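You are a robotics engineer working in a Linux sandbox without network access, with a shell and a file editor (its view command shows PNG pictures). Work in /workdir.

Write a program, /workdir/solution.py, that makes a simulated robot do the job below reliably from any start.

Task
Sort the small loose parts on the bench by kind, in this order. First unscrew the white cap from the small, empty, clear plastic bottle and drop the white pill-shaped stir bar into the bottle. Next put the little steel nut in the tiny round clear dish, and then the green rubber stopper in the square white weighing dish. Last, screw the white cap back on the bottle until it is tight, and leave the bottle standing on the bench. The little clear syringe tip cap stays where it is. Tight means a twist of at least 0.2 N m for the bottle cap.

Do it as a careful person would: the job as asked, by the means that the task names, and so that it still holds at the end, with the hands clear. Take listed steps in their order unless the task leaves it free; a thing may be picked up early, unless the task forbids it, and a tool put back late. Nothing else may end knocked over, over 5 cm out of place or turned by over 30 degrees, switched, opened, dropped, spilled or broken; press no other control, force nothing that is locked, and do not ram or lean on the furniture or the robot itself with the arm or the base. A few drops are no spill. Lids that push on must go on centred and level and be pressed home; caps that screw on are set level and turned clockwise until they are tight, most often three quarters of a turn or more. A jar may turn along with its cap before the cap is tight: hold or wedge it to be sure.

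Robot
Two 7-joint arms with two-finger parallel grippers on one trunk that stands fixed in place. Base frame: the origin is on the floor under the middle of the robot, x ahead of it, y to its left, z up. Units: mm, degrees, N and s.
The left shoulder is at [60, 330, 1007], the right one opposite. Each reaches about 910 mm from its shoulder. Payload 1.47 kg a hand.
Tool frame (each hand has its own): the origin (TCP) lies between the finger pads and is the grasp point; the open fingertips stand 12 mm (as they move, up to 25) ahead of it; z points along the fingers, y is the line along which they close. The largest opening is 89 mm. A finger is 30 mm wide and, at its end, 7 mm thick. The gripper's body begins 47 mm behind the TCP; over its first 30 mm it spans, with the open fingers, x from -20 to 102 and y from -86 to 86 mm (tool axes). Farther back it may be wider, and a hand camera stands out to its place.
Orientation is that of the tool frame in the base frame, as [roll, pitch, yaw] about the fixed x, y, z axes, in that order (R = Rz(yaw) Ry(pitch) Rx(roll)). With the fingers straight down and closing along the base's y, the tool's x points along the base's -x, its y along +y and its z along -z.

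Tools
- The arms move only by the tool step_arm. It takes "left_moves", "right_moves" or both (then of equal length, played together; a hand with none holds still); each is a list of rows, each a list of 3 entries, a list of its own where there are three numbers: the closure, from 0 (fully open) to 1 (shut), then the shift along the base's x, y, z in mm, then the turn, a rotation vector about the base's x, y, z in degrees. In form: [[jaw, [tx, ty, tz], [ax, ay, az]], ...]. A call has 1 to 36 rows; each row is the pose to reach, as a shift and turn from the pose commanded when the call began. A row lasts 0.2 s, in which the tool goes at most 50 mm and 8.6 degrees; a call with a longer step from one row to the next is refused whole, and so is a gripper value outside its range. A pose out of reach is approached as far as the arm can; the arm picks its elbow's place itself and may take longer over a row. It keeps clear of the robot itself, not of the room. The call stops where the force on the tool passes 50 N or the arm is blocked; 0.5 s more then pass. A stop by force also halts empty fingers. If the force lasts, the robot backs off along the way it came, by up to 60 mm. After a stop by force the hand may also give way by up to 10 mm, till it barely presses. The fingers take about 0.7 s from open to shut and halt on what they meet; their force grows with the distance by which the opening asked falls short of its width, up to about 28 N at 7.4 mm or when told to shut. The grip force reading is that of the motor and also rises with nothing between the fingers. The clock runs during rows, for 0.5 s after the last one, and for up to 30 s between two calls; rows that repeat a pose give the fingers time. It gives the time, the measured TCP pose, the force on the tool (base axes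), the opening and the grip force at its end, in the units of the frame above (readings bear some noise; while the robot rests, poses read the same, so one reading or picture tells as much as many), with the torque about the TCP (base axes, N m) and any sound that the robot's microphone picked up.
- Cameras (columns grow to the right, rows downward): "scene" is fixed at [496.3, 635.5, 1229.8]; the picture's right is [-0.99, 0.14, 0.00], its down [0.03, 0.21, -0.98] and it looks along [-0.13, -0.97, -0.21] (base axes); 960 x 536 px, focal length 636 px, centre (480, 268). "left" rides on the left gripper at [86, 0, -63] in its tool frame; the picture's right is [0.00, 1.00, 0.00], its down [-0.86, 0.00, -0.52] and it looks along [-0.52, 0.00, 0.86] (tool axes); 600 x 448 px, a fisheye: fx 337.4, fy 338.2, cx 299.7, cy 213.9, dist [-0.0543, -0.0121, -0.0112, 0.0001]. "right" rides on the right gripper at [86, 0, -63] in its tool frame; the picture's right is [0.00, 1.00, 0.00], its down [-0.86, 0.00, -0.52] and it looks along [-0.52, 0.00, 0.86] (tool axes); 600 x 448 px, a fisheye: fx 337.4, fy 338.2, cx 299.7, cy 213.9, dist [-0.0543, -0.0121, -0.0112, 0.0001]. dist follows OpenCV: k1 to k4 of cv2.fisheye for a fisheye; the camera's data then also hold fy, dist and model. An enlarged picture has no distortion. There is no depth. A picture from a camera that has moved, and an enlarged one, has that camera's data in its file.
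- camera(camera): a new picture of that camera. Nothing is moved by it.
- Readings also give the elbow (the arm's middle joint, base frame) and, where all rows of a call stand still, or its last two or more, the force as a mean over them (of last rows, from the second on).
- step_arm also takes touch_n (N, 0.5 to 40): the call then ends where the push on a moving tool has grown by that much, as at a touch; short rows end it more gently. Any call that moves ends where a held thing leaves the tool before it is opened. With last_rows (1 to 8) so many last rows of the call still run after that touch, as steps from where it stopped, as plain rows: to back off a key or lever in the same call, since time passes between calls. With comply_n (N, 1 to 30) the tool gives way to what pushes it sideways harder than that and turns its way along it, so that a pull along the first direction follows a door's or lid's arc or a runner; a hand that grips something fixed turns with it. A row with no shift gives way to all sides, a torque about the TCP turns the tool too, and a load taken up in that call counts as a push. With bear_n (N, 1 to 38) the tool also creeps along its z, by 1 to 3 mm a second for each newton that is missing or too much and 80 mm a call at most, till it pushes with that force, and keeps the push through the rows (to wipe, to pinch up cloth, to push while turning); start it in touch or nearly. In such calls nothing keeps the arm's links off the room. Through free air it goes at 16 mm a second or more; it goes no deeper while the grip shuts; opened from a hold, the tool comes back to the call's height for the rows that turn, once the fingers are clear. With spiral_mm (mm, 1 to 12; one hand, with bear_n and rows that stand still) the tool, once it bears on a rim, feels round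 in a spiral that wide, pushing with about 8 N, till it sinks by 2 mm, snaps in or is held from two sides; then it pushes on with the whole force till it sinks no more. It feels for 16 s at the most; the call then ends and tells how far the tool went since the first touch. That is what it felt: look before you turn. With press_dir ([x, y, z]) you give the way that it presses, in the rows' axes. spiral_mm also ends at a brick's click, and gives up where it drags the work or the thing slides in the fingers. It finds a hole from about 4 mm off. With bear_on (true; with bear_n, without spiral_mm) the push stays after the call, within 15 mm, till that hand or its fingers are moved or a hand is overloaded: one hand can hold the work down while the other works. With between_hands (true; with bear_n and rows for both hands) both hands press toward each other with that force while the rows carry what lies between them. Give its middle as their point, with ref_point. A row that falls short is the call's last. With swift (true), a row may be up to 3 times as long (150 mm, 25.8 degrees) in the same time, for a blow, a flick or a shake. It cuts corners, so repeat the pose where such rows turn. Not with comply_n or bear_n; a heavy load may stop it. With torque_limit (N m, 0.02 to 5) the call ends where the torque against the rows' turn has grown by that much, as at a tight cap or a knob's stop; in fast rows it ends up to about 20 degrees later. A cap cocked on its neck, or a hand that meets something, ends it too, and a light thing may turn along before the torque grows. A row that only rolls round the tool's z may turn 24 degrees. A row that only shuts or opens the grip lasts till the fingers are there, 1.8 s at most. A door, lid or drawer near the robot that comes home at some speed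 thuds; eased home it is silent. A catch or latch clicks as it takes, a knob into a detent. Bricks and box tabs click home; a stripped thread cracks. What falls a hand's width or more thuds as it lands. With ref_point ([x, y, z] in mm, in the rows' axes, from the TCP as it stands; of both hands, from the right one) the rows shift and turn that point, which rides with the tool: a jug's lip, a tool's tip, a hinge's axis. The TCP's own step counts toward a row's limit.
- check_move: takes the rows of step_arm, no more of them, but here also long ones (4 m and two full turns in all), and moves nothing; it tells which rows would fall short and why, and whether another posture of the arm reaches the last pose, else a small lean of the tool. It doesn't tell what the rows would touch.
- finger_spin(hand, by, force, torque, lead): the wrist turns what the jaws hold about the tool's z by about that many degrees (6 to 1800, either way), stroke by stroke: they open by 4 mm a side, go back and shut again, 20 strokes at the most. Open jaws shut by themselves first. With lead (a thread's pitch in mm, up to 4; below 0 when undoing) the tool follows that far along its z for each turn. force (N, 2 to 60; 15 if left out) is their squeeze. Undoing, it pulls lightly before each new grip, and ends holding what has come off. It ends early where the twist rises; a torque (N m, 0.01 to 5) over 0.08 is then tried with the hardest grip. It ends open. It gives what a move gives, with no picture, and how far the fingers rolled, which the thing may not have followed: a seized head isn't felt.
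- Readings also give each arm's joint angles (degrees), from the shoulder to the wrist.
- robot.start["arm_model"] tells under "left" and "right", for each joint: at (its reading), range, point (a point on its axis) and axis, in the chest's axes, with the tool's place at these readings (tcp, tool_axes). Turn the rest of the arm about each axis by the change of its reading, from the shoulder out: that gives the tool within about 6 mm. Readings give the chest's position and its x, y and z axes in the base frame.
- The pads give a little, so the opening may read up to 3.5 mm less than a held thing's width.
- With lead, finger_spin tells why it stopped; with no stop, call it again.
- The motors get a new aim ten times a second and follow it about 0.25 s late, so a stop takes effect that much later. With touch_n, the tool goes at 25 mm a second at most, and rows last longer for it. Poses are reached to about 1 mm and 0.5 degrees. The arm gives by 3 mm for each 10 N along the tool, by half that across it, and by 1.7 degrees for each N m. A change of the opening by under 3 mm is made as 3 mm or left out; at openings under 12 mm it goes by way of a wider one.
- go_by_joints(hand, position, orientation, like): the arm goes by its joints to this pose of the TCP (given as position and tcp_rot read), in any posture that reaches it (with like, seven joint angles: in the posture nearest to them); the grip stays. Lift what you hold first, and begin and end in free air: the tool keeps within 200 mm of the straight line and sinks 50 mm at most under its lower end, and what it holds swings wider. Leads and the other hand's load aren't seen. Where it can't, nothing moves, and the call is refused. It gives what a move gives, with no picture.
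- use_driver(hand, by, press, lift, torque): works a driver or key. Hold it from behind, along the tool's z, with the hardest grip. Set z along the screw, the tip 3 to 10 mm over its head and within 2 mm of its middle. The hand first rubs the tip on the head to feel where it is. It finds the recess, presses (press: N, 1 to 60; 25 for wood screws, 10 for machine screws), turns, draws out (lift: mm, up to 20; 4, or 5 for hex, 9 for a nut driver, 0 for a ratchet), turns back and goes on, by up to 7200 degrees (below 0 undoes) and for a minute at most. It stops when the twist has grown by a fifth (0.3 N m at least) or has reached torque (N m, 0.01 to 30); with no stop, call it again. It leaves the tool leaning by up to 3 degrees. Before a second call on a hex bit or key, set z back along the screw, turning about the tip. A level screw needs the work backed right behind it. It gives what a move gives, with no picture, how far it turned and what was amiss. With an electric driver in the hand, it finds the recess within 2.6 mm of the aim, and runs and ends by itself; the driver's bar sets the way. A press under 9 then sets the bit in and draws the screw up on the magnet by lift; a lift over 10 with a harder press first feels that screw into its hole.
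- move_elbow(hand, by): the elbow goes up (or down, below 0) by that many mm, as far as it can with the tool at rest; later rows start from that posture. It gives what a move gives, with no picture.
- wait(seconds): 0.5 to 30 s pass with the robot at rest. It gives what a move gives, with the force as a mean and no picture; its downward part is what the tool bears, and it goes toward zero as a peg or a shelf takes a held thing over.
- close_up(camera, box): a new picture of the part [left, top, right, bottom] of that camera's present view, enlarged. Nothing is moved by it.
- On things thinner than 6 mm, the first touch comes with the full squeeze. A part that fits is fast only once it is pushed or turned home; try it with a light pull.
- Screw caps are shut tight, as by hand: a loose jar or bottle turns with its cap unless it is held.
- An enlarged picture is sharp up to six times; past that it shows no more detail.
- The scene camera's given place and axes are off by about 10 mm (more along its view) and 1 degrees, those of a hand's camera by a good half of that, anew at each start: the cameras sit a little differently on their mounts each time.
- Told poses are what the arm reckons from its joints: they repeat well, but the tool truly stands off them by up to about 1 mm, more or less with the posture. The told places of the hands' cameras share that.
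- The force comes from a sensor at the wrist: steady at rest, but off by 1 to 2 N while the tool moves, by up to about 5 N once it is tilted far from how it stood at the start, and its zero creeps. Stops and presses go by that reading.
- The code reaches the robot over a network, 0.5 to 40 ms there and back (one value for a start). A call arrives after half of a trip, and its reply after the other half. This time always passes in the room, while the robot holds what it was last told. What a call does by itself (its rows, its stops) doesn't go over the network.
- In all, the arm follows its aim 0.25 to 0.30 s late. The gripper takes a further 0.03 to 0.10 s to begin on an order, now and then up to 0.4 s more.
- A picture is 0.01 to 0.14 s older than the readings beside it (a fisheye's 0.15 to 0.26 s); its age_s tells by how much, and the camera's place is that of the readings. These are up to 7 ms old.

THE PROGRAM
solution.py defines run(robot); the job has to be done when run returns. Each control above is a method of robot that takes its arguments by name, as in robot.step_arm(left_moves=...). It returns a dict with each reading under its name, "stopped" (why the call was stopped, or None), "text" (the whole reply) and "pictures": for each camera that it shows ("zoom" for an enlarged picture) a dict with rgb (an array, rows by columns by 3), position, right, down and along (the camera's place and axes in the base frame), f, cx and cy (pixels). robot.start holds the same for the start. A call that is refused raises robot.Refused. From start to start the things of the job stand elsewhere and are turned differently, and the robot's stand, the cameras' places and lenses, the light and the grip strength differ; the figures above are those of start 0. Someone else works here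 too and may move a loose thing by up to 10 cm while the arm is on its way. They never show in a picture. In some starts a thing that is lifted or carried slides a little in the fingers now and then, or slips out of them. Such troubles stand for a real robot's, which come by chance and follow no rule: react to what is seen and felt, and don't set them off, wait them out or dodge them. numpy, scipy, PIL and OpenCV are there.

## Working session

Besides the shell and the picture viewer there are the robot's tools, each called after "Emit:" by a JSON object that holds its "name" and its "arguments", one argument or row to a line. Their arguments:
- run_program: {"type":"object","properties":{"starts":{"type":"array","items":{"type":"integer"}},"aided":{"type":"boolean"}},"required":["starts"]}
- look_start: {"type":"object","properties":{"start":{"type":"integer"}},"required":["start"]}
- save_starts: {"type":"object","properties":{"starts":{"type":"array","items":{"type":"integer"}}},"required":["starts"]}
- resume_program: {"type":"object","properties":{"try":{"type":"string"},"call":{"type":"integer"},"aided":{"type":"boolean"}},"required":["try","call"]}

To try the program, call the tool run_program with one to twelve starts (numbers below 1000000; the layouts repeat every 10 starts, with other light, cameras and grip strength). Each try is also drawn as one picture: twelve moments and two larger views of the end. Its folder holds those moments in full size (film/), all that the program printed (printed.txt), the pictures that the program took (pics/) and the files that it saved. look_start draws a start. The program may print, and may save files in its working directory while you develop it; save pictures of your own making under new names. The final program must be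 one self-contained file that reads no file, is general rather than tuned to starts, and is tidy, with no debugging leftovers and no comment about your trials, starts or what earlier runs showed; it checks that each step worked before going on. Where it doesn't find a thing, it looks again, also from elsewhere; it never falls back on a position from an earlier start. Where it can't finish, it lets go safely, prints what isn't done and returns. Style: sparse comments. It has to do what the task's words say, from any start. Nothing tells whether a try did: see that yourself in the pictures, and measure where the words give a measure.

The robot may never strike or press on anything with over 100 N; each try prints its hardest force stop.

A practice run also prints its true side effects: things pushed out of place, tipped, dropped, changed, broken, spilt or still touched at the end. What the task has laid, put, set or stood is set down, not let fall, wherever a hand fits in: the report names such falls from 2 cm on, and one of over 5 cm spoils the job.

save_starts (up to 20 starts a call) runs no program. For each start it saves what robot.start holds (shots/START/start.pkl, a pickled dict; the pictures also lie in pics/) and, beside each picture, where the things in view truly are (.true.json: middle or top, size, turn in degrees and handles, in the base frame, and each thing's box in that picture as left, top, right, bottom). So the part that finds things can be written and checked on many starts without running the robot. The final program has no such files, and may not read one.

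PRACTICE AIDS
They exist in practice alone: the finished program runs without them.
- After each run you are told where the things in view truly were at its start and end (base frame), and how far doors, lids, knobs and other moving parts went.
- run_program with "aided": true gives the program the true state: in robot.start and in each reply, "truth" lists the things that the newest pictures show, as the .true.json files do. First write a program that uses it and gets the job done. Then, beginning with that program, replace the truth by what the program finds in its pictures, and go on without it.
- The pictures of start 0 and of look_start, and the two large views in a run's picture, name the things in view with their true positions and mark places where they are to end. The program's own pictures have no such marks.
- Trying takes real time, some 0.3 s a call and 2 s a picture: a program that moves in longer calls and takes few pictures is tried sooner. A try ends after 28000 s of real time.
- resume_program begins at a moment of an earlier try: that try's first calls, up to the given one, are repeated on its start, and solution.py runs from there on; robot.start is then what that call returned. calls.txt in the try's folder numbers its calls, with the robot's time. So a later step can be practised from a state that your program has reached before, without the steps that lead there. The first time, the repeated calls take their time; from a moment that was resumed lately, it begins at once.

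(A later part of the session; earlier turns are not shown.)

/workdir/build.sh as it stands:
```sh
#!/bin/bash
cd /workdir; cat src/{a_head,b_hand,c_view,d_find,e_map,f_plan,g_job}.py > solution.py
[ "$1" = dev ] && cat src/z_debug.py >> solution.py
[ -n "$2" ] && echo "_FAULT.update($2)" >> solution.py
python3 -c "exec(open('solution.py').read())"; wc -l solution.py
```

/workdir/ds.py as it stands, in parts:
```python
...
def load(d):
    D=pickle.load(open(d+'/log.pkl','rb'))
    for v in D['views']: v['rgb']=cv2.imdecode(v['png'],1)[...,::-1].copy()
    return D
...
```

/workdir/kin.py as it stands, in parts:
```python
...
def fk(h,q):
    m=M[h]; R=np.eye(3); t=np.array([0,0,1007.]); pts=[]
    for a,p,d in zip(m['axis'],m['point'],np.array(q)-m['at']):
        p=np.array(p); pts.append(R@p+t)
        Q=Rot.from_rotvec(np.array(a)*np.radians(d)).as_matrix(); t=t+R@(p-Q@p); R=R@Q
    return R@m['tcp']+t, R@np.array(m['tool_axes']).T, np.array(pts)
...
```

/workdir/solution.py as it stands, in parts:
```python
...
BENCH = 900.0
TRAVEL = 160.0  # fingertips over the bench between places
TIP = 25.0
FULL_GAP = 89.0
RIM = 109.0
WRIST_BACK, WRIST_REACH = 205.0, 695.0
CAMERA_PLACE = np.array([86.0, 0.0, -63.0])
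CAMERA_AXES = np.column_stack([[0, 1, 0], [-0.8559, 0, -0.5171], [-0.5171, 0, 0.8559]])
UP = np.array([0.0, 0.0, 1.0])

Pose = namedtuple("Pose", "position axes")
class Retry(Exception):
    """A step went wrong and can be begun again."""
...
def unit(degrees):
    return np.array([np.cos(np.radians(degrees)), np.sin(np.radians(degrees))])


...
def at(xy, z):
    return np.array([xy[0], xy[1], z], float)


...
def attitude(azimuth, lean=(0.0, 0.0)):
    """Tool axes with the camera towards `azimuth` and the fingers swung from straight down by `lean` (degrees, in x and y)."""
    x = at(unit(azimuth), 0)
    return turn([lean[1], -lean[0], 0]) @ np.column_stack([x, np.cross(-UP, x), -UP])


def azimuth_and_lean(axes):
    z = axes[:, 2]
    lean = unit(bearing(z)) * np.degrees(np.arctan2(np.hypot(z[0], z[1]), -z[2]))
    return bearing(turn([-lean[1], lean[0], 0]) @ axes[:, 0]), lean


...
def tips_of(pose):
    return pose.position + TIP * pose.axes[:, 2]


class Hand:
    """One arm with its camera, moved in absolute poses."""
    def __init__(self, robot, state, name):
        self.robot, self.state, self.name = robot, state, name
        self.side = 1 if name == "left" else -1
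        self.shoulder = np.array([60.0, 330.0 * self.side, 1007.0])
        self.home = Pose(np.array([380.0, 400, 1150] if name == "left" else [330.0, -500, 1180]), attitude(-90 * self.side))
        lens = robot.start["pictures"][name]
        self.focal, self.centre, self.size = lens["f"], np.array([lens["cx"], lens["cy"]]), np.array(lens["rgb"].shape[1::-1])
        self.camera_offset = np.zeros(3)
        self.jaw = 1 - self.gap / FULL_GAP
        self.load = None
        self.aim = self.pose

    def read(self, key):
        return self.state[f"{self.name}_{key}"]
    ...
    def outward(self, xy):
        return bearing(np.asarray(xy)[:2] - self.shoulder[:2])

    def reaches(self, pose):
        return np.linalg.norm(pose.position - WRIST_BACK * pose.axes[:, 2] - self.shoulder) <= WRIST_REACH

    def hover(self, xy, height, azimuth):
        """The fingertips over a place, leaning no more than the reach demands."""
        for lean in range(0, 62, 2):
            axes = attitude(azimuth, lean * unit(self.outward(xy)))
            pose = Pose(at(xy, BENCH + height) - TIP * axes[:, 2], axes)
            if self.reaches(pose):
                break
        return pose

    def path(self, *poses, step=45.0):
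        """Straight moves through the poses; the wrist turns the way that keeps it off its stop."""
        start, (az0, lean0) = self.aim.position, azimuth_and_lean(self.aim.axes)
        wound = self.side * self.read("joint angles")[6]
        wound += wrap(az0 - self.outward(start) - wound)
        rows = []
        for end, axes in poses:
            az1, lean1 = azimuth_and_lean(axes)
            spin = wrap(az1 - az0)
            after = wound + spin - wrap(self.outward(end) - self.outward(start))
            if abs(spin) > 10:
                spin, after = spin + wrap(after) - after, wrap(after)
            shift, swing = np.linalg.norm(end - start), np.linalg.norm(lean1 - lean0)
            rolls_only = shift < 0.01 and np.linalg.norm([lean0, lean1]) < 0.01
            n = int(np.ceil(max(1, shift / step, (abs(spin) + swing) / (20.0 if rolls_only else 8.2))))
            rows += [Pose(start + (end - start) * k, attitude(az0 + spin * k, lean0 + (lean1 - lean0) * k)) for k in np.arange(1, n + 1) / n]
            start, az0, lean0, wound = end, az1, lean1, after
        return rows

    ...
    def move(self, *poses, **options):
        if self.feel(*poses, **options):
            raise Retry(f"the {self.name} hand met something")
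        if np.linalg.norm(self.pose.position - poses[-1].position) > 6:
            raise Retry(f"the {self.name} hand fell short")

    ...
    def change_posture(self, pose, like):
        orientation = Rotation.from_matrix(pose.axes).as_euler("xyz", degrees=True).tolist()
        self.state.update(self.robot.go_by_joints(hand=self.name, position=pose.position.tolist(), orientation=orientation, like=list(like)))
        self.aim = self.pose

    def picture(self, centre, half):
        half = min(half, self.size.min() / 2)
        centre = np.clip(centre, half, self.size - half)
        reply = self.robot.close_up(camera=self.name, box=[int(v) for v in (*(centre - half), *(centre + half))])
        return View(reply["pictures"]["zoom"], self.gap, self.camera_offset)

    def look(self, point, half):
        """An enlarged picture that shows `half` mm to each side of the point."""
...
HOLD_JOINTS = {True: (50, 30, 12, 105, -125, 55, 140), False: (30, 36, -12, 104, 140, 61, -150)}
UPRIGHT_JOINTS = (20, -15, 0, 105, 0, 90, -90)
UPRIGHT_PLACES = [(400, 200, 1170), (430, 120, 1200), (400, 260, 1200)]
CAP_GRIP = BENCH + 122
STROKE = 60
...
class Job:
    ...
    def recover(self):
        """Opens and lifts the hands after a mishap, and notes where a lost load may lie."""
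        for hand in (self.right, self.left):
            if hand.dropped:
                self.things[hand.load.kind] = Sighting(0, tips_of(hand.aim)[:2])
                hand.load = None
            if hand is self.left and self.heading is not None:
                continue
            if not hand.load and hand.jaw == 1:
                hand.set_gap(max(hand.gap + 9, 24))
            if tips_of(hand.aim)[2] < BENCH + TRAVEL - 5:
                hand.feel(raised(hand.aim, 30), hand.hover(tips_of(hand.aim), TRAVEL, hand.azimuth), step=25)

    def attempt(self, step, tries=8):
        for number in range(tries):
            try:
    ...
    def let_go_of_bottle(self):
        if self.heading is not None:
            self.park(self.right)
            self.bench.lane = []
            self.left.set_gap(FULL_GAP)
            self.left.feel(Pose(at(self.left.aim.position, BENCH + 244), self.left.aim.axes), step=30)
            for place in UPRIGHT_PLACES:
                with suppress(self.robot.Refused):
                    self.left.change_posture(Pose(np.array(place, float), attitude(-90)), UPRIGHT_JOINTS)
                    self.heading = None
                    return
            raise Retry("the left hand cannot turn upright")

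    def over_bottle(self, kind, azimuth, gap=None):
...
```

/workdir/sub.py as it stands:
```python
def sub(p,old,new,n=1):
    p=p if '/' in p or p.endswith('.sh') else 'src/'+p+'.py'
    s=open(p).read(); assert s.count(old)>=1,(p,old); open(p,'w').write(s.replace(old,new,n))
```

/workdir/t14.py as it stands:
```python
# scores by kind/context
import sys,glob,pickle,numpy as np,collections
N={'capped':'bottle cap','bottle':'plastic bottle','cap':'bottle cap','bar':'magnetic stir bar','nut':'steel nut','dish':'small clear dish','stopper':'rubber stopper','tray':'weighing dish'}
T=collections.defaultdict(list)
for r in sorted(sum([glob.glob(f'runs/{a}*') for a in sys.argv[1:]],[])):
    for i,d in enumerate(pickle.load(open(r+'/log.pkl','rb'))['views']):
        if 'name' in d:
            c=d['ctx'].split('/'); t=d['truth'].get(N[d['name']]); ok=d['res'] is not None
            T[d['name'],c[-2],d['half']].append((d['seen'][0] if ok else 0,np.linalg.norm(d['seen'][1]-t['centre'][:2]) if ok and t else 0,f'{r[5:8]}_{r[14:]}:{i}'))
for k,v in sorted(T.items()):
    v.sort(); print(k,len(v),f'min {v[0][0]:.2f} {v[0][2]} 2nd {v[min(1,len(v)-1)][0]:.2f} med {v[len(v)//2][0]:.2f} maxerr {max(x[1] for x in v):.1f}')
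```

```bash
cd /workdir && grep -n -A22 "set_down(r,tray)" runs/022_start204/trace.txt | cut -c1-260 | head -60; cat solution.py | tail -40; cat runs/023_start204/printed.txt | head -60
```

```text
112:set_down(r,tray)
113-    119 t191.4 st r [696.3, -86.7, 992.8] az130 ln4 g24.9 F[0.0, -0.1, -0.1] Tz0.01   
114-  #26 sight(r,tray) half 110 -> moved 4.3 score 0.62 [684.9 -74.4] upright turn 36
115-    122 t193.7 st r [685.0, -74.8, 968.0] az130 ln0 g24.9 F[-0.2, -0.5, -0.2] Tz0.0   
116-    123 t195.3 st r [684.5, -73.9, 949.9] az130 ln0 g24.9 F[0.0, -0.1, 0.3] Tz0.01 {'touch_n': 2} stopped in row 1 (right hand): the force on the tool changed by as much as was asked; the commanded pose now lies on the row's lin 
117-    124 t196.5 st r [685.4, -73.7, 949.5] az130 ln0 g33.9 F[-0.1, -0.1, 0.0] Tz0.0   
118-    125 t198.4 st r [683.3, -74.9, 1013.5] az130 ln0 g33.9 F[-0.2, -0.1, 0.3] Tz0.0   
119-    126 t199.5 st r [680.6, -75.7, 1085.5] az127 ln10 g33.9 F[-0.4, 0.0, 0.1] Tz-0.01   
120-!!! the right hand fell short
121-recover()
122-put(stopper,tray)
123-    127 t200.3 st r [680.8, -76.0, 1086.1] az123 ln11 g33.9 F[-0.1, 0.0, 0.0] Tz0.0   
124-!!! the right hand fell short
125-recover()
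126-put(stopper,tray)
127-    128 t201.1 st r [680.9, -75.9, 1087.1] az120 ln11 g33.9 F[-0.1, 0.0, 0.0] Tz0.01   
128-!!! the right hand fell short
129-recover()
130-put(stopper,tray)
131-    129 t201.8 st r [681.3, -75.5, 1088.3] az116 ln11 g33.9 F[0.1, 0.0, -0.1] Tz0.01   
132-!!! the right hand fell short
133-recover()
134-put(stopper,tray)
            self.recover()
        for hand in self.hands:
            with suppress(Failed):
                self.attempt(lambda hand=hand: hand.load and self.lay_aside(hand), 3)
        with suppress(Failed):
            self.attempt(self.withdraw, 3)

    def run(self):
        undone = {"look over the bench": self.survey,
                  "unscrew the cap": self.unscrew,
                  "drop the stir bar into the bottle": self.drop_bar,
                  "put the nut in the clear dish": partial(self.put, "nut", "dish"),
                  "put the stopper in the weighing dish": partial(self.put, "stopper", "tray"),
                  "screw the cap back on": self.screw_on}
        for words, step in list(undone.items()):
            try:
                self.attempt(step)
                del undone[words]
            except Failed as reason:
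                print(f"Could not {words}: {reason}.")
                self.let_go_safely()
                if step in (self.survey, self.unscrew):
                    break
        with suppress(Failed):
            self.attempt(self.withdraw, 3)
        print(f"Not done: {'; '.join(undone)}." if undone else "All done.")


def run(robot):
    Job(robot).run()

def run(robot):
    state = dict(robot.start)
    h = Hand.__new__(Hand); h.robot, h.state, h.name, h.side, h.shoulder, h.load = robot, state, 'right', -1, np.array([60., -330, 1007]), None
    h.jaw = 1 - h.gap / FULL_GAP; h.aim = h.pose
    print(state['right_joint angles'], state['right_elbow'], state['right_position'])
    xy = np.array([685., -75]); az = h.outward(xy); axes = attitude(az, 25 * unit(az)); goal = Pose(at(xy, BENCH + 280) - axes @ CAMERA_PLACE, axes)
    rows = h.rows(h.path(h.hover(tips_of(h.aim), TRAVEL, h.azimuth), goal))
    print(len(rows), robot.check_move(right_moves=rows)['text'][:700])
    r = robot.step_arm(right_moves=rows); print([l for l in r['text'].split('\n') if not l.startswith(('left', 'chest'))], r['stopped'])
[18.4, 58.7, 20.5, 20.6, -17.8, 101.8, -104.3] [315.9, -225.0, 1117.0] [683.3, -75.0, 1013.5]
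17 every row is in reach
['clock: 202.7', 'right_position: [638.8, -93.5, 1087.8]', 'right_tcp_rot: [179.8, -25.3, 22.2]', 'right_wrist_force: [-0.3, -0.2, 0.0]', 'right_torque: [0.03, -0.06, 0.01]', 'right_finger_gap: 33.9', 'right_grasp_force: 0.0', 'right_joint angles: [12.8, 9.7, 10.4, 94.6, -2.8, 50.6, 1.8]', 'right_elbow: [156.1, -299.1, 1286.9]', "right joints allow a turn about the tool's z of: [170.0, -180.0]"] None
```

```bash
cd /workdir && ./build.sh >/dev/null; cat >> solution.py <<'EOF'

def run(robot):
    state = dict(robot.start)
    h = Hand.__new__(Hand); h.robot, h.state, h.name, h.side, h.shoulder, h.load = robot, state, 'right', -1, np.array([60., -330, 1007]), None
    h.jaw = 1 - h.gap / FULL_GAP; h.aim = h.pose
    home = Pose(np.array([330.0, -500, 1180]), attitude(90))
    rows = h.rows(h.path(h.hover(tips_of(h.aim), TRAVEL, h.azimuth), home))
    for r in rows[:5]: print(np.round(r[1],1), np.round(r[2],1))
    print(len(rows), robot.check_move(right_moves=rows)['text'][:900])
    r = robot.step_arm(right_moves=rows); print([l for l in r['text'].split('\n') if not l.startswith(('left', 'chest'))], r['stopped'])
EOF
```

```text
(no output)
```

Emit:
{"name": "resume_program", "arguments": {
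  "try": "022_start204",
  "call": 125
}}

```text
start 204: the program ran to its end; ended at 202 s after 2 calls; force stops 0; side effects: none; picture: runs/024_start204/film.png
truly, at the start (base frame, mm): plastic bottle middle [548.0, -162.0, 954.0], turned -68.0 degrees; magnetic stir bar middle [722.0, 56.0, 904.0], turned -78.0 degrees; steel nut middle [532.0, 54.0, 902.0], turned 54.0 degrees; small clear dish middle [599.0, 64.0, 903.0], turned -92.0 degrees; rubber stopper middle [510.0, 128.0, 918.0], turned 144.0 degrees; weighing dish middle [686.0, -73.0, 913.0], turned 37.0 degrees; bottle cap middle [548.0, -162.0, 1002.0], turned -68.0 degrees; tube cap middle [541.0, 360.0, 993.0], turned -110.0 degrees; syringe tip cap middle [590.0, 178.0, 908.0], turned -90.0 degrees; sample tube middle [541.0, 360.0, 948.0], turned -110.0 degrees
truly, at the end (base frame, mm): plastic bottle middle [549.0, -160.0, 954.0], turned -67.0 degrees; steel nut middle [600.0, 63.0, 906.0], turned 44.0 degrees; small clear dish middle [599.0, 64.0, 903.0], turned -92.0 degrees; rubber stopper middle [685.0, -75.0, 922.0], turned -176.0 degrees; weighing dish middle [687.0, -73.0, 913.0], turned 37.0 degrees; tube cap middle [541.0, 360.0, 993.0], turned -110.0 degrees; sample tube middle [541.0, 360.0, 948.0], turned -110.0 degrees; glass beaker middle [608.0, 413.0, 945.0], turned -115.0 degrees; tweezers arm middle [515.0, -530.0, 905.0], turned to -0.0 degrees (shut 0.0, open 3.0); tweezers middle [515.0, -538.0, 901.0], turned -92.0 degrees; bottle cap middle [514.0, -319.0, 910.0], turned -49.0 degrees; syringe tip cap middle [590.0, 178.0, 908.0], turned -90.0 degrees; rate key middle [714.0, 343.0, 945.0], slid to -0.0 (shut 0.0, open 2.0); volume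 key middle [714.0, 319.0, 945.0], slid to -0.0 (shut 0.0, open 2.0); stop key middle [714.0, 295.0, 945.0], slid to -0.0 (shut 0.0, open 2.0); run key middle [714.0, 271.0, 945.0], slid to -0.0 (shut 0.0, open 2.0)
truly, parts that move: microtube lid turns from 0 (shut) to 130 (open) degrees: -0 at the start, -0 to -0 on the way, -0 at the end; microtube lid turns from 0 (shut) to 130 (open) degrees: -0 at the start, -0 to -0 on the way, -0 at the end; microtube lid turns from 0 (shut) to 130 (open) degrees: -0 at the start, -0 to -0 on the way, -0 at the end; microtube lid turns from 0 (shut) to 130 (open) degrees: -0 at the start, -0 to -0 on the way, -0 at the end; tweezers arm turns from 0 (shut) to 3 (open) degrees: -0 at the start, -0 to -0 on the way, -0 at the end; rate key slides from 0 (shut) to 2 (open) mm: -0 at the start, -0 to -0 on the way, -0 at the end; volume key slides from 0 (shut) to 2 (open) mm: -0 at the start, -0 to -0 on the way, -0 at the end; stop key slides from 0 (shut) to 2 (open) mm: -0 at the start, -0 to -0 on the way, -0 at the end
[-2.  -0.8 35.6] [ 1.9 -4.6  0. ]
[-4.  -1.6 71.1] [ 3.8 -9.1  0. ]
[-30.8 -34.2  78.5] [ 3.7 -8.3 -3.1]
[-57.7 -66.8  85.8] [ 3.6 -7.5 -6.1]
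[-84.6 -99.3  93.1] [ 3.5 -6.7 -9.2]
15 every row is in reach
['clock: 202.1', 'right_position: [330.7, -499.2, 1181.7]', 'right_tcp_rot: [179.7, -0.3, 90.2]', 'right_wrist_force: [0.2, -0.4, 0.1]', 'right_torque: [0.07, 0.02, 0.01]', 'right_finger_gap: 33.9', 'right_grasp_force: 0.0', 'right_joint angles: [-24.4, -26.1, -5.3, 106.1, -2.0, 99.8, -119.8]', 'right_elbow: [-16.9, -301.1, 1292.9]', "right joints allow a turn about the tool's z of: [360.0, -60.0]"] None
```

```bash
cd /workdir && ls runs/022_start204 runs/022_start204/film; head -c 1500 runs/022_start204/printed.txt; sed -n 134,175p runs/022_start204/trace.txt | cut -c1-200
```

```text
runs/022_start204:
calls.txt
film
film.png
log.pkl
pics
printed.txt
solution.py
trace.txt

runs/022_start204/film:
00_0s.png
01_32s.png
02_52s.png
03_63s.png
04_81s.png
05_93s.png
06_112s.png
07_128s.png
08_151s.png
09_169s.png
10_198s.png
11_218s.png
the right hand fell short; trying again
the right hand fell short; trying again
the right hand fell short; trying again
the right hand fell short; trying again
the right hand fell short; trying again
the right hand fell short; trying again
the right hand fell short; trying again
the right hand fell short; trying again
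Could not put the stopper in the weighing dish: too many tries.
the right hand fell short; trying again
the right hand fell short; trying again
the right hand fell short; trying again
the right hand fell short; trying again
the right hand fell short; trying again
the right hand fell short; trying again
the right hand fell short; trying again
the right hand fell short; trying again
the right hand fell short; trying again
the right hand fell short; trying again
the right hand fell short; trying again
Could not screw the cap back on: too many tries.
the right hand fell short; trying again
the right hand fell short; trying again
the right hand fell short; trying again
the right hand fell short; trying again
the right hand fell short; trying again
the right hand fell short; trying again
Not done: put the stopper in the weighing dish; screw the cap back on.
put(stopper,tray)
    130 t202.6 st r [681.0, -75.4, 1089.3] az113 ln11 g33.9 F[-0.1, 0.0, 0.0] Tz0.01   
!!! the right hand fell short
recover()
put(stopper,tray)
    131 t203.3 st r [682.3, -75.2, 1090.4] az110 ln11 g33.9 F[-0.2, -0.3, 0.1] Tz0.01   
!!! the right hand fell short
recover()
put(stopper,tray)
    132 t204.1 st r [682.4, -75.2, 1091.5] az106 ln11 g33.9 F[-0.3, -0.2, 0.0] Tz0.01   
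!!! the right hand fell short
recover()
put(stopper,tray)
    133 t204.8 st r [682.3, -75.2, 1091.6] az104 ln11 g33.9 F[-0.2, -0.2, -0.1] Tz0.01   
!!! the right hand fell short
let_go_safely()
recover()
    134 t205.6 st r [680.7, -78.5, 1092.9] az104 ln11 g33.9 F[-0.1, -0.2, 0.1] Tz0.01   
recover()
    135 t206.3 st r [679.5, -81.0, 1093.9] az104 ln11 g33.9 F[0.1, 0.0, -0.2] Tz0.02   
recover()
    136 t207.1 st r [678.1, -83.6, 1095.7] az104 ln11 g33.9 F[-0.1, -0.2, 0.1] Tz0.01   
screw_on()
seat_cap()
hold_bottle(bottle)
    137 t207.8 st r [676.1, -85.8, 1096.6] az104 ln10 g33.9 F[-0.1, -0.1, 0.0] Tz0.01   
!!! the right hand fell short
recover()
screw_on()
seat_cap()
hold_bottle(bottle)
    138 t208.6 st r [674.4, -88.2, 1097.7] az104 ln10 g33.9 F[0.1, 0.0, -0.1] Tz0.01   
!!! the right hand fell short
recover()
screw_on()
seat_cap()
hold_bottle(bottle)
    139 t209.3 st r [673.8, -91.3, 1099.9] az104 ln10 g33.9 F[-0.2, 0.0, 0.1] Tz0.01   
!!! the right hand fell short
recover()
screw_on()
seat_cap()
```

```bash
cd /workdir && ./build.sh >/dev/null; cat >> solution.py <<'EOF'

def run(robot):
    state = dict(robot.start)
    print(robot.start['text'][:1500])
    h = Hand.__new__(Hand); h.robot, h.state, h.name, h.side, h.shoulder, h.load = robot, state, 'right', -1, np.array([60., -330, 1007]), None
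    h.jaw = 1 - h.gap / FULL_GAP; h.aim = h.pose
    home = Pose(np.array([330.0, -500, 1180]), attitude(90))
    rows = h.rows(h.path(home))
    for r in rows[:3]: print(np.round(r[1],1), np.round(r[2],1))
    print(len(rows), robot.check_move(right_moves=rows)['text'][:900])
    r = robot.step_arm(right_moves=rows); print([l for l in r['text'].split('\n') if not l.startswith(('left', 'chest'))], r['stopped'], list(r))
EOF
```

```text
(no output)
```

Emit:
{"name": "resume_program", "arguments": {
  "try": "022_start204",
  "call": 126
}}

```text
start 204: the program ran to its end; ended at 200 s after 2 calls; force stops 0; side effects: none; picture: runs/025_start204/film.png
truly, at the start (base frame, mm): plastic bottle middle [548.0, -162.0, 954.0], turned -68.0 degrees; magnetic stir bar middle [722.0, 56.0, 904.0], turned -78.0 degrees; steel nut middle [532.0, 54.0, 902.0], turned 54.0 degrees; small clear dish middle [599.0, 64.0, 903.0], turned -92.0 degrees; rubber stopper middle [510.0, 128.0, 918.0], turned 144.0 degrees; weighing dish middle [686.0, -73.0, 913.0], turned 37.0 degrees; bottle cap middle [548.0, -162.0, 1002.0], turned -68.0 degrees; tube cap middle [541.0, 360.0, 993.0], turned -110.0 degrees; syringe tip cap middle [590.0, 178.0, 908.0], turned -90.0 degrees; sample tube middle [541.0, 360.0, 948.0], turned -110.0 degrees
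truly, at the end (base frame, mm): plastic bottle middle [549.0, -160.0, 954.0], turned -67.0 degrees; magnetic stir bar middle [549.0, -145.0, 908.0], turned 52.0 degrees; steel nut middle [600.0, 63.0, 906.0], turned 44.0 degrees; small clear dish middle [599.0, 64.0, 903.0], turned -92.0 degrees; rubber stopper middle [685.0, -75.0, 922.0], turned -176.0 degrees; weighing dish middle [687.0, -73.0, 913.0], turned 37.0 degrees; microtube lid middle [762.0, -147.0, 1009.0], turned to -0.0 degrees (shut 0.0, open 130.0); microtube middle [762.0, -147.0, 989.0], turned -12.0 degrees; microtube lid middle [779.0, -146.0, 1009.0], turned to -0.0 degrees (shut 0.0, open 130.0); microtube lid middle [764.0, -168.0, 1009.0], turned to -0.0 degrees (shut 0.0, open 130.0); microtube middle [779.0, -146.0, 989.0], turned 9.0 degrees; microtube middle [764.0, -168.0, 989.0], turned -5.0 degrees; microtube lid middle [781.0, -167.0, 1009.0], turned to -0.0 degrees (shut 0.0, open 130.0); microtube lid middle [796.0, -146.0, 1009.0], turned to -0.0 degrees (shut 0.0, open 130.0); tube fitting middle [807.0, -43.0, 999.0], turned -89.0 degrees; microtube lid middle [765.0, -188.0, 1009.0], turned to -0.0 degrees (shut 0.0, open 130.0)
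truly, parts that move: microtube lid turns from 0 (shut) to 130 (open) degrees: -0 at the start, -0 to -0 on the way, -0 at the end; microtube lid turns from 0 (shut) to 130 (open) degrees: -0 at the start, -0 to -0 on the way, -0 at the end; microtube lid turns from 0 (shut) to 130 (open) degrees: -0 at the start, -0 to -0 on the way, -0 at the end; microtube lid turns from 0 (shut) to 130 (open) degrees: -0 at the start, -0 to -0 on the way, -0 at the end; microtube lid turns from 0 (shut) to 130 (open) degrees: -0 at the start, -0 to -0 on the way, -0 at the end; microtube lid turns from 0 (shut) to 130 (open) degrees: -0 at the start, -0 to -0 on the way, -0 at the end; microtube lid turns from 0 (shut) to 130 (open) degrees: -0 at the start, -0 to -0 on the way, -0 at the end; microtube lid turns from 0 (shut) to 130 (open) degrees: -0 at the start, -0 to -0 on the way, -0 at the end
clock: 199.5
left_position: [379.8, 400.0, 1150.0]
left_tcp_rot: [179.8, 0.0, -90.0]
left_wrist_force: [-0.3, -0.1, -0.2]
left_torque: [0.0, -0.04, 0.0]
left_finger_gap: 20.7
left_grasp_force: 0.0
left_joint angles: [6.4, -27.3, -12.9, 111.8, -6.0, 95.1, -95.6]
left_elbow: [-26.9, 352.1, 1291.1]
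right_position: [680.6, -75.6, 1085.5]
right_tcp_rot: [170.0, 2.6, 126.8]
right_wrist_force: [-0.4, 0.0, 0.1]
right_torque: [0.01, -0.07, -0.01]
right_finger_gap: 33.9
right_grasp_force: 0.1
right_joint angles: [23.8, 64.7, 19.3, -3.4, -19.9, 108.2, -104.5]
right_elbow: [314.9, -199.0, 1087.0]
right hand out of reach, approached as far as the arm can: row 3 (row 3: joint 4 at its end (1 is at the shoulder); short by 3.0 mm and 3.0 degrees)
right joints allow a turn about the tool's z of: [280.0, -70.0]
chest position: [-0.2, -0.0, 1006.8]
chest axes: [[1.0, 0.0, 0.0], [0.0, 1.0, 0.0], [0.0, 0.0, 1.0]]
[-27.  -32.6   7.3] [ 0.2  0.9 -2.8]
[-53.9 -65.3  14.5] [ 0.3  1.8 -5.6]
[-80.9 -97.9  21.8] [ 0.3  2.7 -8.4]
13 right hand would fall short: row 1, 2, 3, 4, 5, 6, 7, 8, 9, 10, 11, 12, 13 (row 1: joint 4 at its end (1 is at the shoulder); short by 40.0 mm and 3.0 degrees; another posture of the arm reaches the last pose)
['clock: 200.3', 'right_position: [679.2, -78.4, 1086.6]', 'right_tcp_rot: [170.6, 2.3, 126.4]', 'right_wrist_force: [-0.3, 0.3, 0.2]', 'right_torque: [-0.04, -0.05, 0.0]', 'right_finger_gap: 33.9', 'right_grasp_force: 0.0', 'right_joint angles: [23.4, 64.1, 19.4, -2.5, -19.7, 108.6, -104.1]', 'right_elbow: [315.1, -201.1, 1089.9]', 'right hand out of reach, approached as far as the arm can: row 1 (row 1: joint 4 at its end (1 is at the shoulder); short by 40.0 mm and 3.0 degrees)', "right joints allow a turn about the tool's z of: [270.0, -70.0]"] None ['stopped', 'text', 'clock', 'left_position', 'left_tcp_rot', 'left_wrist_force', 'left_torque', 'left_finger_gap', 'left_grasp_force', 'left_joint angles', 'left_elbow', 'right_position', 'right_tcp_rot', 'right_wrist_force', 'right_torque', 'right_finger_gap', 'right_grasp_force', 'right_joint angles', 'right_elbow',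 'right hand out of reach, approached as far as the arm can', "right joints allow a turn about the tool's z of", 'chest position', 'chest axes', 'pictures']
```

```bash
cd /workdir && cat kin.py | head -40; python3 - <<'EOF'
import pickle, numpy as np
from scipy.spatial.transform import Rotation as R
s=pickle.load(open('shots/0/start.pkl','rb'))
m=s['arm_model']['right']
print(m.keys() if isinstance(m,dict) else type(m))
print(m)
EOF
```

```text
import numpy as np,pickle
from scipy.spatial.transform import Rotation as Rot
from scipy.optimize import least_squares
M=pickle.load(open('shots/0/start.pkl','rb'))['arm_model']
def fk(h,q):
    m=M[h]; R=np.eye(3); t=np.array([0,0,1007.]); pts=[]
    for a,p,d in zip(m['axis'],m['point'],np.array(q)-m['at']):
        p=np.array(p); pts.append(R@p+t)
        Q=Rot.from_rotvec(np.array(a)*np.radians(d)).as_matrix(); t=t+R@(p-Q@p); R=R@Q
    return R@m['tcp']+t, R@np.array(m['tool_axes']).T, np.array(pts)
def ik(h,p,R,q0):
    lo,hi=np.array(M[h]['range']).T
    def f(q):
        a,b,_=fk(h,q); return np.r_[a-p,3*Rot.from_matrix(b@R.T).as_rotvec(degrees=True),0.003*(q-q0)]
    r=least_squares(f,np.clip(q0,lo+6,hi-6),bounds=(lo+5,hi-5)); return r.x,np.linalg.norm(r.fun[:6])
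def side(psi,th,up=True):
    a,t=np.radians([psi,th]); z=np.array([np.cos(a)*np.cos(t),np.sin(a)*np.cos(t),-np.sin(t)]); x=np.array([np.cos(a)*np.sin(t),np.sin(a)*np.sin(t),np.cos(t)])*(1 if up else -1)
    return np.column_stack([x,np.cross(z,x),z])
if __name__=='__main__':
    np.set_printoptions(precision=0,suppress=True,linewidth=200)
    for psi,th,up in[(-30,0,True),(0,0,True),(0,20,False),(-20,20,False)]:
      for P in([470,-100,940.],[470,-270,940.],[520,-30,940]):
        q=np.array(M['left']['at']); p0,R0,_=fk('left',q); R1=side(psi,th,up)
        if not up: q[6]+=0
        q,e=ik('left',np.array(P),R1,q+[0,0,0,0,0,-60,180*up])
        print(psi,th,up,P,q,round(e,1),fk('left',q)[2][[3,4,6]].tolist() and fk('left',q)[2][[3,4,6]].ravel())
dict_keys(['at', 'range', 'point', 'axis', 'slides', 'tcp', 'tool_axes'])
{'at': [69.47, -39.26, -24.28, 102.16, -16.55, 113.65, -136.59], 'range': [[-175.0, 175.0], [-116.0, 118.0], [-175.0, 175.0], [-3.0, 181.0], [-175.0, 175.0], [-95.0, 178.0], [-175.0, 175.0]], 'point': [[60.0, -330.0, 0.0], [60.0, -330.0, 0.0], [-5.0, -503.7, 226.9], [28.2, -476.5, 257.1], [249.5, -297.3, 462.5], [249.5, -297.3, 462.5], [304.7, -245.1, 365.5]], 'axis': [[0.0, 0.0, 1.0], [-0.9365, 0.3507, 0.0], [-0.222, -0.5927, 0.7743], [-0.7419, 0.6179, 0.2603], [0.6652, 0.6299, 0.4009], [-0.6874, 0.7263, -0.0007], [0.0002, -0.0007, -1.0]], 'slides': [False, False, False, False, False, False, False], 'tcp': [304.8, -245.2, 215.7], 'tool_axes': [[-1.0, -0.0003, -0.0002], [-0.0003, 1.0, -0.0007], [0.0002, -0.0007, -1.0]]}
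```

```bash
cd /workdir && python3 - <<'EOF'
from kin import *
np.set_printoptions(precision=1,suppress=True,linewidth=200)
for j4 in (-3,5,10,15,20,25,30,35,40,45,50,60):
    q=np.array([18.4,58.7,20.5,j4,-17.8,101.8,-104.3]); p,R,pts=fk('right',q)
    print(j4, 'wristcentre',np.linalg.norm(pts[4]-pts[0]).round(1),'model',np.linalg.norm(p-205*R[:,2]-pts[0]).round(1))
q=np.array([18.4,58.7,20.5,20,-17.8,101.8,-104.3]); p,R,pts=fk('right',q); print(R.T@(pts[4]-p), R.T@(pts[6]-p))
for j6 in (20,50,80,100,120,150):
    q=np.array([18.4,58.7,20.5,45,-17.8,j6,-104.3]); p,R,pts=fk('right',q)
    print(j6, np.linalg.norm(pts[4]-pts[0]).round(1),np.linalg.norm(p-205*R[:,2]-pts[0]).round(1),R.T@(pts[4]-p))
EOF
```

```text
-3 wristcentre 632.3 model 699.7
5 wristcentre 640.9 model 704.9
10 wristcentre 644.6 model 706.5
15 wristcentre 647.2 model 706.8
20 wristcentre 648.5 model 705.7
25 wristcentre 648.6 model 703.4
30 wristcentre 647.5 model 699.7
35 wristcentre 645.1 model 694.7
40 wristcentre 641.6 model 688.5
45 wristcentre 636.8 model 681.0
50 wristcentre 630.8 model 672.2
60 wristcentre 615.3 model 650.9
[  18.8  -73.7 -246.8] [   0.1   -0.  -149.8]
20 636.8 718.7 [  18.8  -73.7 -246.8]
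50 636.8 721.7 [  18.8  -73.7 -246.8]
80 636.8 704.4 [  18.8  -73.7 -246.8]
100 636.8 683.2 [  18.8  -73.7 -246.8]
120 636.8 656.3 [  18.8  -73.7 -246.8]
150 636.8 611.8 [  18.8  -73.7 -246.8]
```

```bash
cd /workdir && rm -rf src_v3 && cp -r src src_v3 && python3 - <<'EOF'
from sub import sub
sub('a_head','WRIST_BACK, WRIST_REACH = 205.0, 695.0','WRIST_BACK, WRIST_ASIDE, WRIST_REACH = 247.0, 76.0, 640.0')
sub('b_hand','''    def reaches(self, pose):
        return np.linalg.norm(pose.position - WRIST_BACK * pose.axes[:, 2] - self.shoulder) <= WRIST_REACH

    def hover(self, xy, height, azimuth):
        """The fingertips over a place, leaning no more than the reach demands."""
        for lean in range(0, 62, 2):
            axes = attitude(azimuth, lean * unit(self.outward(xy)))
            pose = Pose(at(xy, BENCH + height) - TIP * axes[:, 2], axes)
            if self.reaches(pose):
                break
        return pose
''','''    def reaches(self, pose, slack=0):
        """Whether the elbow stays bent; once stretched out it may fold the wrong way."""
        x, y, z = pose.axes.T @ (self.shoulder - pose.position)
        return np.hypot(np.hypot(x, y) - WRIST_ASIDE, z + WRIST_BACK) <= WRIST_REACH + slack

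    def within_reach(self, pose):
        """Leans the tool outward about its fingertips, no more than the reach demands."""
        tips, (azimuth, lean) = tips_of(pose), azimuth_and_lean(pose.axes)
        for more in range(1, 62):
            if self.reaches(pose, slack=2):
                break
            axes = attitude(azimuth, lean + more * unit(self.outward(tips)))
            pose = Pose(tips - TIP * axes[:, 2], axes)
        return pose

    def hover(self, xy, height, azimuth):
        return self.within_reach(Pose(at(xy, BENCH + height + TIP), attitude(azimuth)))
''')
sub('b_hand','for end, axes in poses:','for end, axes in map(self.within_reach, poses):')
sub('b_hand','''        if np.linalg.norm(self.pose.position - poses[-1].position) > 6:
            raise Retry''','''        if np.linalg.norm(tips_of(self.pose) - tips_of(poses[-1])) > 6:
            self.cramped = True
            raise Retry''')
sub('b_hand','''        self.load = None
        self.aim = self.pose

    def read''','''        self.aim, self.load, self.cramped = self.pose, None, False

    def read''')
sub('b_hand','''like=list(like)))
        self.aim = self.pose
''','''like=list(like)))
        self.aim, self.cramped = self.pose, False

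    def stand_up(self):
        """Goes by the joints into the usual posture, with the fingers down."""
        for x, y, z in UPRIGHT_PLACES:
            with suppress(self.robot.Refused):
                return self.change_posture(Pose(np.array([x, y * self.side, z]), self.home.axes), UPRIGHT_JOINTS)
        raise Retry(f"the {self.name} hand cannot turn upright")
''')
sub('g_job','''UPRIGHT_JOINTS = (20, -15, 0, 105, 0, 90, -90)
UPRIGHT_PLACES = [(400, 200, 1170), (430, 120, 1200), (400, 260, 1200)]
''','')
sub('a_head','''UP = np.array''','''UPRIGHT_JOINTS = (20, -15, 0, 105, 0, 90, -90)
UPRIGHT_PLACES = [(400.0, 200, 1170), (430.0, 120, 1200), (400.0, 260, 1200)]
UP = np.array''')
sub('g_job','''            for place in UPRIGHT_PLACES:
                with suppress(self.robot.Refused):
                    self.left.change_posture(Pose(np.array(place, float), attitude(-90)), UPRIGHT_JOINTS)
                    self.heading = None
                    return
            raise Retry("the left hand cannot turn upright")
''','''            self.left.stand_up()
            self.heading = None
''')
sub('g_job','''hand.hover(tips_of(hand.aim), TRAVEL, hand.azimuth), step=25)
''','''hand.hover(tips_of(hand.aim), TRAVEL, hand.azimuth), step=25)
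            if hand.cramped:
                hand.stand_up()
''')
EOF
./build.sh; cat >> solution.py <<'EOF'

def run(robot):
    state = dict(robot.start)
    h = Hand.__new__(Hand); h.robot, h.state, h.name, h.side, h.shoulder, h.load = robot, state, 'right', -1, np.array([60., -330, 1007]), None
    h.jaw = 1 - h.gap / FULL_GAP; h.aim = h.pose
    h.home = Pose(np.array([330.0, -500, 1180]), attitude(90))
    h.stand_up(); print(state['right_position'], state['right_joint angles'], state['clock'])
    h.move(h.home); print(state['right_position'], state['right_joint angles'], state['clock'])
EOF
```

```text
1269 solution.py
```

Emit:
{"name": "resume_program", "arguments": {
  "try": "022_start204",
  "call": 126
}}

```text
start 204: the program ran to its end; ended at 204 s after 2 calls; force stops 0; side effects: none; picture: runs/026_start204/film.png
truly, at the start (base frame, mm): plastic bottle middle [548.0, -162.0, 954.0], turned -68.0 degrees; magnetic stir bar middle [722.0, 56.0, 904.0], turned -78.0 degrees; steel nut middle [532.0, 54.0, 902.0], turned 54.0 degrees; small clear dish middle [599.0, 64.0, 903.0], turned -92.0 degrees; rubber stopper middle [510.0, 128.0, 918.0], turned 144.0 degrees; weighing dish middle [686.0, -73.0, 913.0], turned 37.0 degrees; bottle cap middle [548.0, -162.0, 1002.0], turned -68.0 degrees; tube cap middle [541.0, 360.0, 993.0], turned -110.0 degrees; syringe tip cap middle [590.0, 178.0, 908.0], turned -90.0 degrees; sample tube middle [541.0, 360.0, 948.0], turned -110.0 degrees
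truly, at the end (base frame, mm): plastic bottle middle [549.0, -160.0, 954.0], turned -67.0 degrees; steel nut middle [600.0, 63.0, 906.0], turned 44.0 degrees; small clear dish middle [599.0, 64.0, 903.0], turned -92.0 degrees; rubber stopper middle [685.0, -75.0, 922.0], turned -176.0 degrees; weighing dish middle [687.0, -73.0, 913.0], turned 37.0 degrees; tube cap middle [541.0, 360.0, 993.0], turned -110.0 degrees; sample tube middle [541.0, 360.0, 948.0], turned -110.0 degrees; glass beaker middle [608.0, 413.0, 945.0], turned -115.0 degrees; tweezers arm middle [515.0, -530.0, 905.0], turned to -0.0 degrees (shut 0.0, open 3.0); tweezers middle [515.0, -538.0, 901.0], turned -92.0 degrees; bottle cap middle [514.0, -319.0, 910.0], turned -49.0 degrees; syringe tip cap middle [590.0, 178.0, 908.0], turned -90.0 degrees; rate key middle [714.0, 343.0, 945.0], slid to -0.0 (shut 0.0, open 2.0); volume key middle [714.0, 319.0, 945.0], slid to -0.0 (shut 0.0, open 2.0); stop key middle [714.0, 295.0, 945.0], slid to -0.0 (shut 0.0, open 2.0); run key middle [714.0, 271.0, 945.0], slid to -0.0 (shut 0.0, open 2.0)
truly, parts that move: microtube lid turns from 0 (shut) to 130 (open) degrees: -0 at the start, -0 to -0 on the way, -0 at the end; microtube lid turns from 0 (shut) to 130 (open) degrees: -0 at the start, -0 to -0 on the way, -0 at the end; microtube lid turns from 0 (shut) to 130 (open) degrees: -0 at the start, -0 to -0 on the way, -0 at the end; microtube lid turns from 0 (shut) to 130 (open) degrees: -0 at the start, -0 to -0 on the way, -0 at the end; microtube lid turns from 0 (shut) to 130 (open) degrees: -0 at the start, -0 to -0 on the way, -0 at the end; rate key slides from 0 (shut) to 2 (open) mm: -0 at the start, -0 to -0 on the way, -0 at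 the end; volume key slides from 0 (shut) to 2 (open) mm: -0 at the start, -0 to -0 on the way, -0 at the end; stop key slides from 0 (shut) to 2 (open) mm: -0 at the start, -0 to -0 on the way, -0 at the end
[399.5, -200.0, 1169.8] [4.4, -19.3, 12.5, 102.3, 4.1, 96.5, -73.3] 202.3
[330.2, -500.5, 1180.4] [-5.3, -27.9, -17.7, 106.2, -8.2, 100.4, -112.7] 204.3
```

```bash
cd /workdir && python3 dg.py 022 | cut -c1-220 | grep -v "fell short" | head -90; python3 t14.py 022 | head -50
```

```text
== 022_start200 calls 195 capped.45 bar.52 bottle.32 nut.52 dish.46 stopper.70 tray.62 cap.50
== 022_start201 calls 198 capped.45 bar.65 bottle.36 nut.57 dish.68 stopper.66 tray.63 cap.44
== 022_start202 calls 195 capped.46 bar.66 bottle.34 nut.44 dish.51 stopper.70 tray.65 cap.44
== 022_start203 calls 194 capped.52 bar.60 bottle.35 nut.42 dish.63 stopper.68 tray.70 cap.49
== 022_start204 calls 150 capped.43 bar.54 bottle.56 nut.55 dish.57 stopper.66 tray.62
   ... 2 more
== 022_start205 calls 195 capped.47 bar.57 bottle.38 nut.48 dish.53 stopper.68 tray.67 cap.53
== 022_start206 calls 195 capped.49 bar.56 bottle.37 nut.61 dish.60 stopper.67 tray.64 cap.53
== 022_start207 calls 194 capped.47 bar.69 bottle.33 nut.52 dish.52 stopper.68 tray.67 cap.45
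== 022_start208 calls 196 capped.51 bar.57 bottle.34 nut.37 dish.49 stopper.66 tray.65 cap.58
== 022_start209 calls 195 capped.39 bar.53 bottle.31 nut.35 dish.48 stopper.66 tray.58 cap.44
('bar', 'approach', 110) 10 min 0.53 022_200:14 2nd 0.53 med 0.60 maxerr 0.0
('bar', 'pick', 30) 10 min 0.52 022_200:15 2nd 0.55 med 0.64 maxerr 0.0
('bottle', 'drop_bar', 50) 20 min 0.53 022_203:16 2nd 0.54 med 0.58 maxerr 0.0
('bottle', 'hold_bottle', 40) 9 min 0.43 022_205:28 2nd 0.45 med 0.47 maxerr 0.0
('bottle', 'over_bottle', 12) 9 min 0.31 022_209:31 2nd 0.32 med 0.34 maxerr 0.0
('cap', 'approach', 110) 9 min 0.57 022_207:29 2nd 0.57 med 0.64 maxerr 0.0
('cap', 'pick', 30) 9 min 0.44 022_202:30 2nd 0.44 med 0.49 maxerr 0.0
('capped', 'hold_bottle', 40) 10 min 0.46 022_202:12 2nd 0.47 med 0.52 maxerr 0.0
('capped', 'over_bottle', 12) 10 min 0.39 022_209:13 2nd 0.43 med 0.49 maxerr 0.0
('capped', 'screw_on', 40) 9 min 0.52 022_207:32 2nd 0.56 med 0.61 maxerr 0.0
('dish', 'approach', 110) 10 min 0.46 022_200:20 2nd 0.48 med 0.53 maxerr 0.0
('dish', 'put', 45) 10 min 0.67 022_208:22 2nd 0.71 med 0.80 maxerr 0.0
('nut', 'approach', 110) 10 min 0.51 022_208:18 2nd 0.52 med 0.62 maxerr 0.0
('nut', 'pick', 30) 10 min 0.42 022_203:19 2nd 0.53 med 0.58 maxerr 0.0
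('nut', 'put', 45) 10 min 0.35 022_209:21 2nd 0.37 med 0.58 maxerr 0.0
('stopper', 'approach', 110) 14 min 0.66 022_209:23 2nd 0.66 med 0.68 maxerr 0.0
('stopper', 'pick', 30) 10 min 0.68 022_209:24 2nd 0.69 med 0.72 maxerr 0.0
('stopper', 'put', 45) 9 min 0.74 022_203:27 2nd 0.74 med 0.75 maxerr 0.0
('tray', 'approach', 110) 10 min 0.58 022_209:25 2nd 0.62 med 0.65 maxerr 0.0
('tray', 'put', 45) 9 min 0.79 022_206:28 2nd 0.80 med 0.84 maxerr 0.0
```

```bash
cd /workdir && grep -h "sight(.,nut) half 45" runs/022_*/trace.txt runs/021_*/trace.txt runs/020_*/trace.txt | cut -c1-100; cat lv.py; python3 lv.py araw 3 450 022_209:21 022_208:21 022_202:21
```

```text
  #21 sight(l,nut) half 45 -> moved 3.2 score 0.52 [496.2  33.1] upright turn 0
  #21 sight(r,nut) half 45 -> moved 3.4 score 0.64 [ 491.3 -195.6] upright turn -180
  #21 sight(l,nut) half 45 -> moved 4.2 score 0.44 [575.7  44.7] upright turn 0
  #21 sight(l,nut) half 45 -> moved 0.3 score 0.61 [657.7 -33.2] upright turn 0
  #21 sight(l,nut) half 45 -> moved 0.3 score 0.58 [601.1  63.7] upright turn 0
  #21 sight(l,nut) half 45 -> moved 0.3 score 0.48 [506.  -12.4] upright turn -180
  #21 sight(r,nut) half 45 -> moved 1.2 score 0.61 [673.3 -97.5] upright turn 0
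  #21 sight(r,nut) half 45 -> moved 2.5 score 0.58 [521.1 -30. ] upright turn 0
  #21 sight(l,nut) half 45 -> moved 1.4 score 0.37 [613.7   5.2] upright turn 0
  #21 sight(l,nut) half 45 -> moved 1.7 score 0.35 [538.2  92.1] upright turn -180
  #31 sight(r,nut) half 45 -> moved 3.8 score 0.58 [ 484.9 -195.3] upright turn 180 err [-3.1 -0.3]
  #30 sight(l,nut) half 45 -> moved 0.6 score 0.61 [505.7 -11.3] upright turn -180 err [-0.3 -0.3]
  #29 sight(r,nut) half 45 -> moved 2.6 score 0.63 [523.5 -32.8] upright turn 180 err [0.5 0.2]
  #31 sight(l,nut) half 45 -> moved 4.5 score 0.38 [610.2   9.5] upright turn -0 err [0.2 0.5]
  #22 sight(l,nut) half 45 -> moved 4.7 score 0.41 [536.8  89.4] upright turn 0 err [ 0.8 -1.6]
  #22 sight(l,nut) half 45 -> moved 1.4 score 0.55 [498.8  29. ] upright turn -0 err [-0.2 -3. ]
  #22 sight(r,nut) half 45 -> moved 3.3 score 0.52 [ 490.  -190.6] upright turn -180 err [1.  1.4]
  #22 sight(l,nut) half 45 -> moved 3.5 score 0.48 [578.   46.2] upright turn 0 err [2.  1.2]
  #22 sight(l,nut) half 45 -> moved 1.7 score 0.60 [653.7 -36.3] upright turn 0 err [-1.3 -2.3]
  #22 sight(l,nut) half 45 -> moved 0.8 score 0.55 [601.8  62.7] upright turn 0 err [ 1.8 -1.3]
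  #22 sight(l,nut) half 45 -> moved 3.7 score 0.56 [509.4 -12.5] upright turn -180 err [ 2.4 -0.5]
  #22 sight(r,nut) half 45 -> moved 1.9 score 0.61 [674.3 -97.3] upright turn 0 err [3.3 0.7]
# lv.py out cols width run:idx ... : montage of logged views, with found (red) and true (green) outlines
import sys,pickle,cv2,numpy as np
import importlib.util
ns={}; exec(''.join(open(f'/workdir/src/{p}.py').read() for p in 'a_head b_hand c_view d_find e_map f_plan'.split()),ns); globals().update({k:v for k,v in ns.items() if not k.startswith('__')})
N={'capped':'bottle cap','bottle':'plastic bottle','cap':'bottle cap','bar':'magnetic stir bar','nut':'steel nut','dish':'small clear dish','stopper':'rubber stopper','tray':'weighing dish'}
_c={}
def log(run):
    if run not in _c: _c[run]=pickle.load(open(f'/workdir/runs/{run}/log.pkl','rb'))
    return _c[run]
def view(d):
    p=dict(d,rgb=cv2.imdecode(d['png'],1)[...,::-1]); return View(p,d['gap'],np.array(d.get('off',np.zeros(3))))
def draw(d,marks=True):
    v=view(d); im=cv2.imdecode(d['png'],1).copy(); k=d.get('name')
    if k and k!='stopper' and marks:
        t=d['truth'].get(N[k]); L=[]
        if t: L.append((t['centre'][:2],t['yaw'],(0,200,0)))
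        if d.get('res') is not None: L.append((d['seen'][1],d['seen'][2],(0,0,255)))
        for xy,a,col in L:
            ps=d['seen'][3] if d.get('res') is not None else 'lying' if k=='bar' else 'upright'; ray=at(xy,900)-v.eye
            for h,f,w in SHAPES[k,ps].outlines:
                p=f(complex(*ray[:2])/ray[2]/np.exp(1j*np.radians(a)))[0]; q=p[::25]*np.exp(1j*np.radians(a))
                for u in v.project(np.column_stack([xy[0]+q.real,xy[1]+q.imag,np.full(len(q),900+h)])): cv2.circle(im,tuple(int(x) for x in np.clip(u,-9999,9999)),1,col,-1)
    return im
def montage(out,ims,cols,w):
    ims=[cv2.resize(i,(w,w),interpolation=cv2.INTER_AREA) for i in ims]
    while len(ims)%cols: ims.append(np.zeros_like(ims[0]))
    cv2.imwrite(f'/workdir/v/{out}.png',np.vstack([np.hstack(ims[i:i+cols]) for i in range(0,len(ims),cols)]))
if __name__=='__main__':
    out,cols,w=sys.argv[1],int(sys.argv[2]),int(sys.argv[3]); ims=[]
    for a in sys.argv[4:]:
        run,ix=a.split(':'); run=run.replace('_','_start')
        for i in ix.split(','):
            im=draw(log(run)['views'][int(i)],not out.endswith('raw')); cv2.putText(im,f'{a.split(":")[0]}:{i}',(5,25),0,0.8,(255,0,0),2); ims.append(im)
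    montage(out,ims,cols,w)
```

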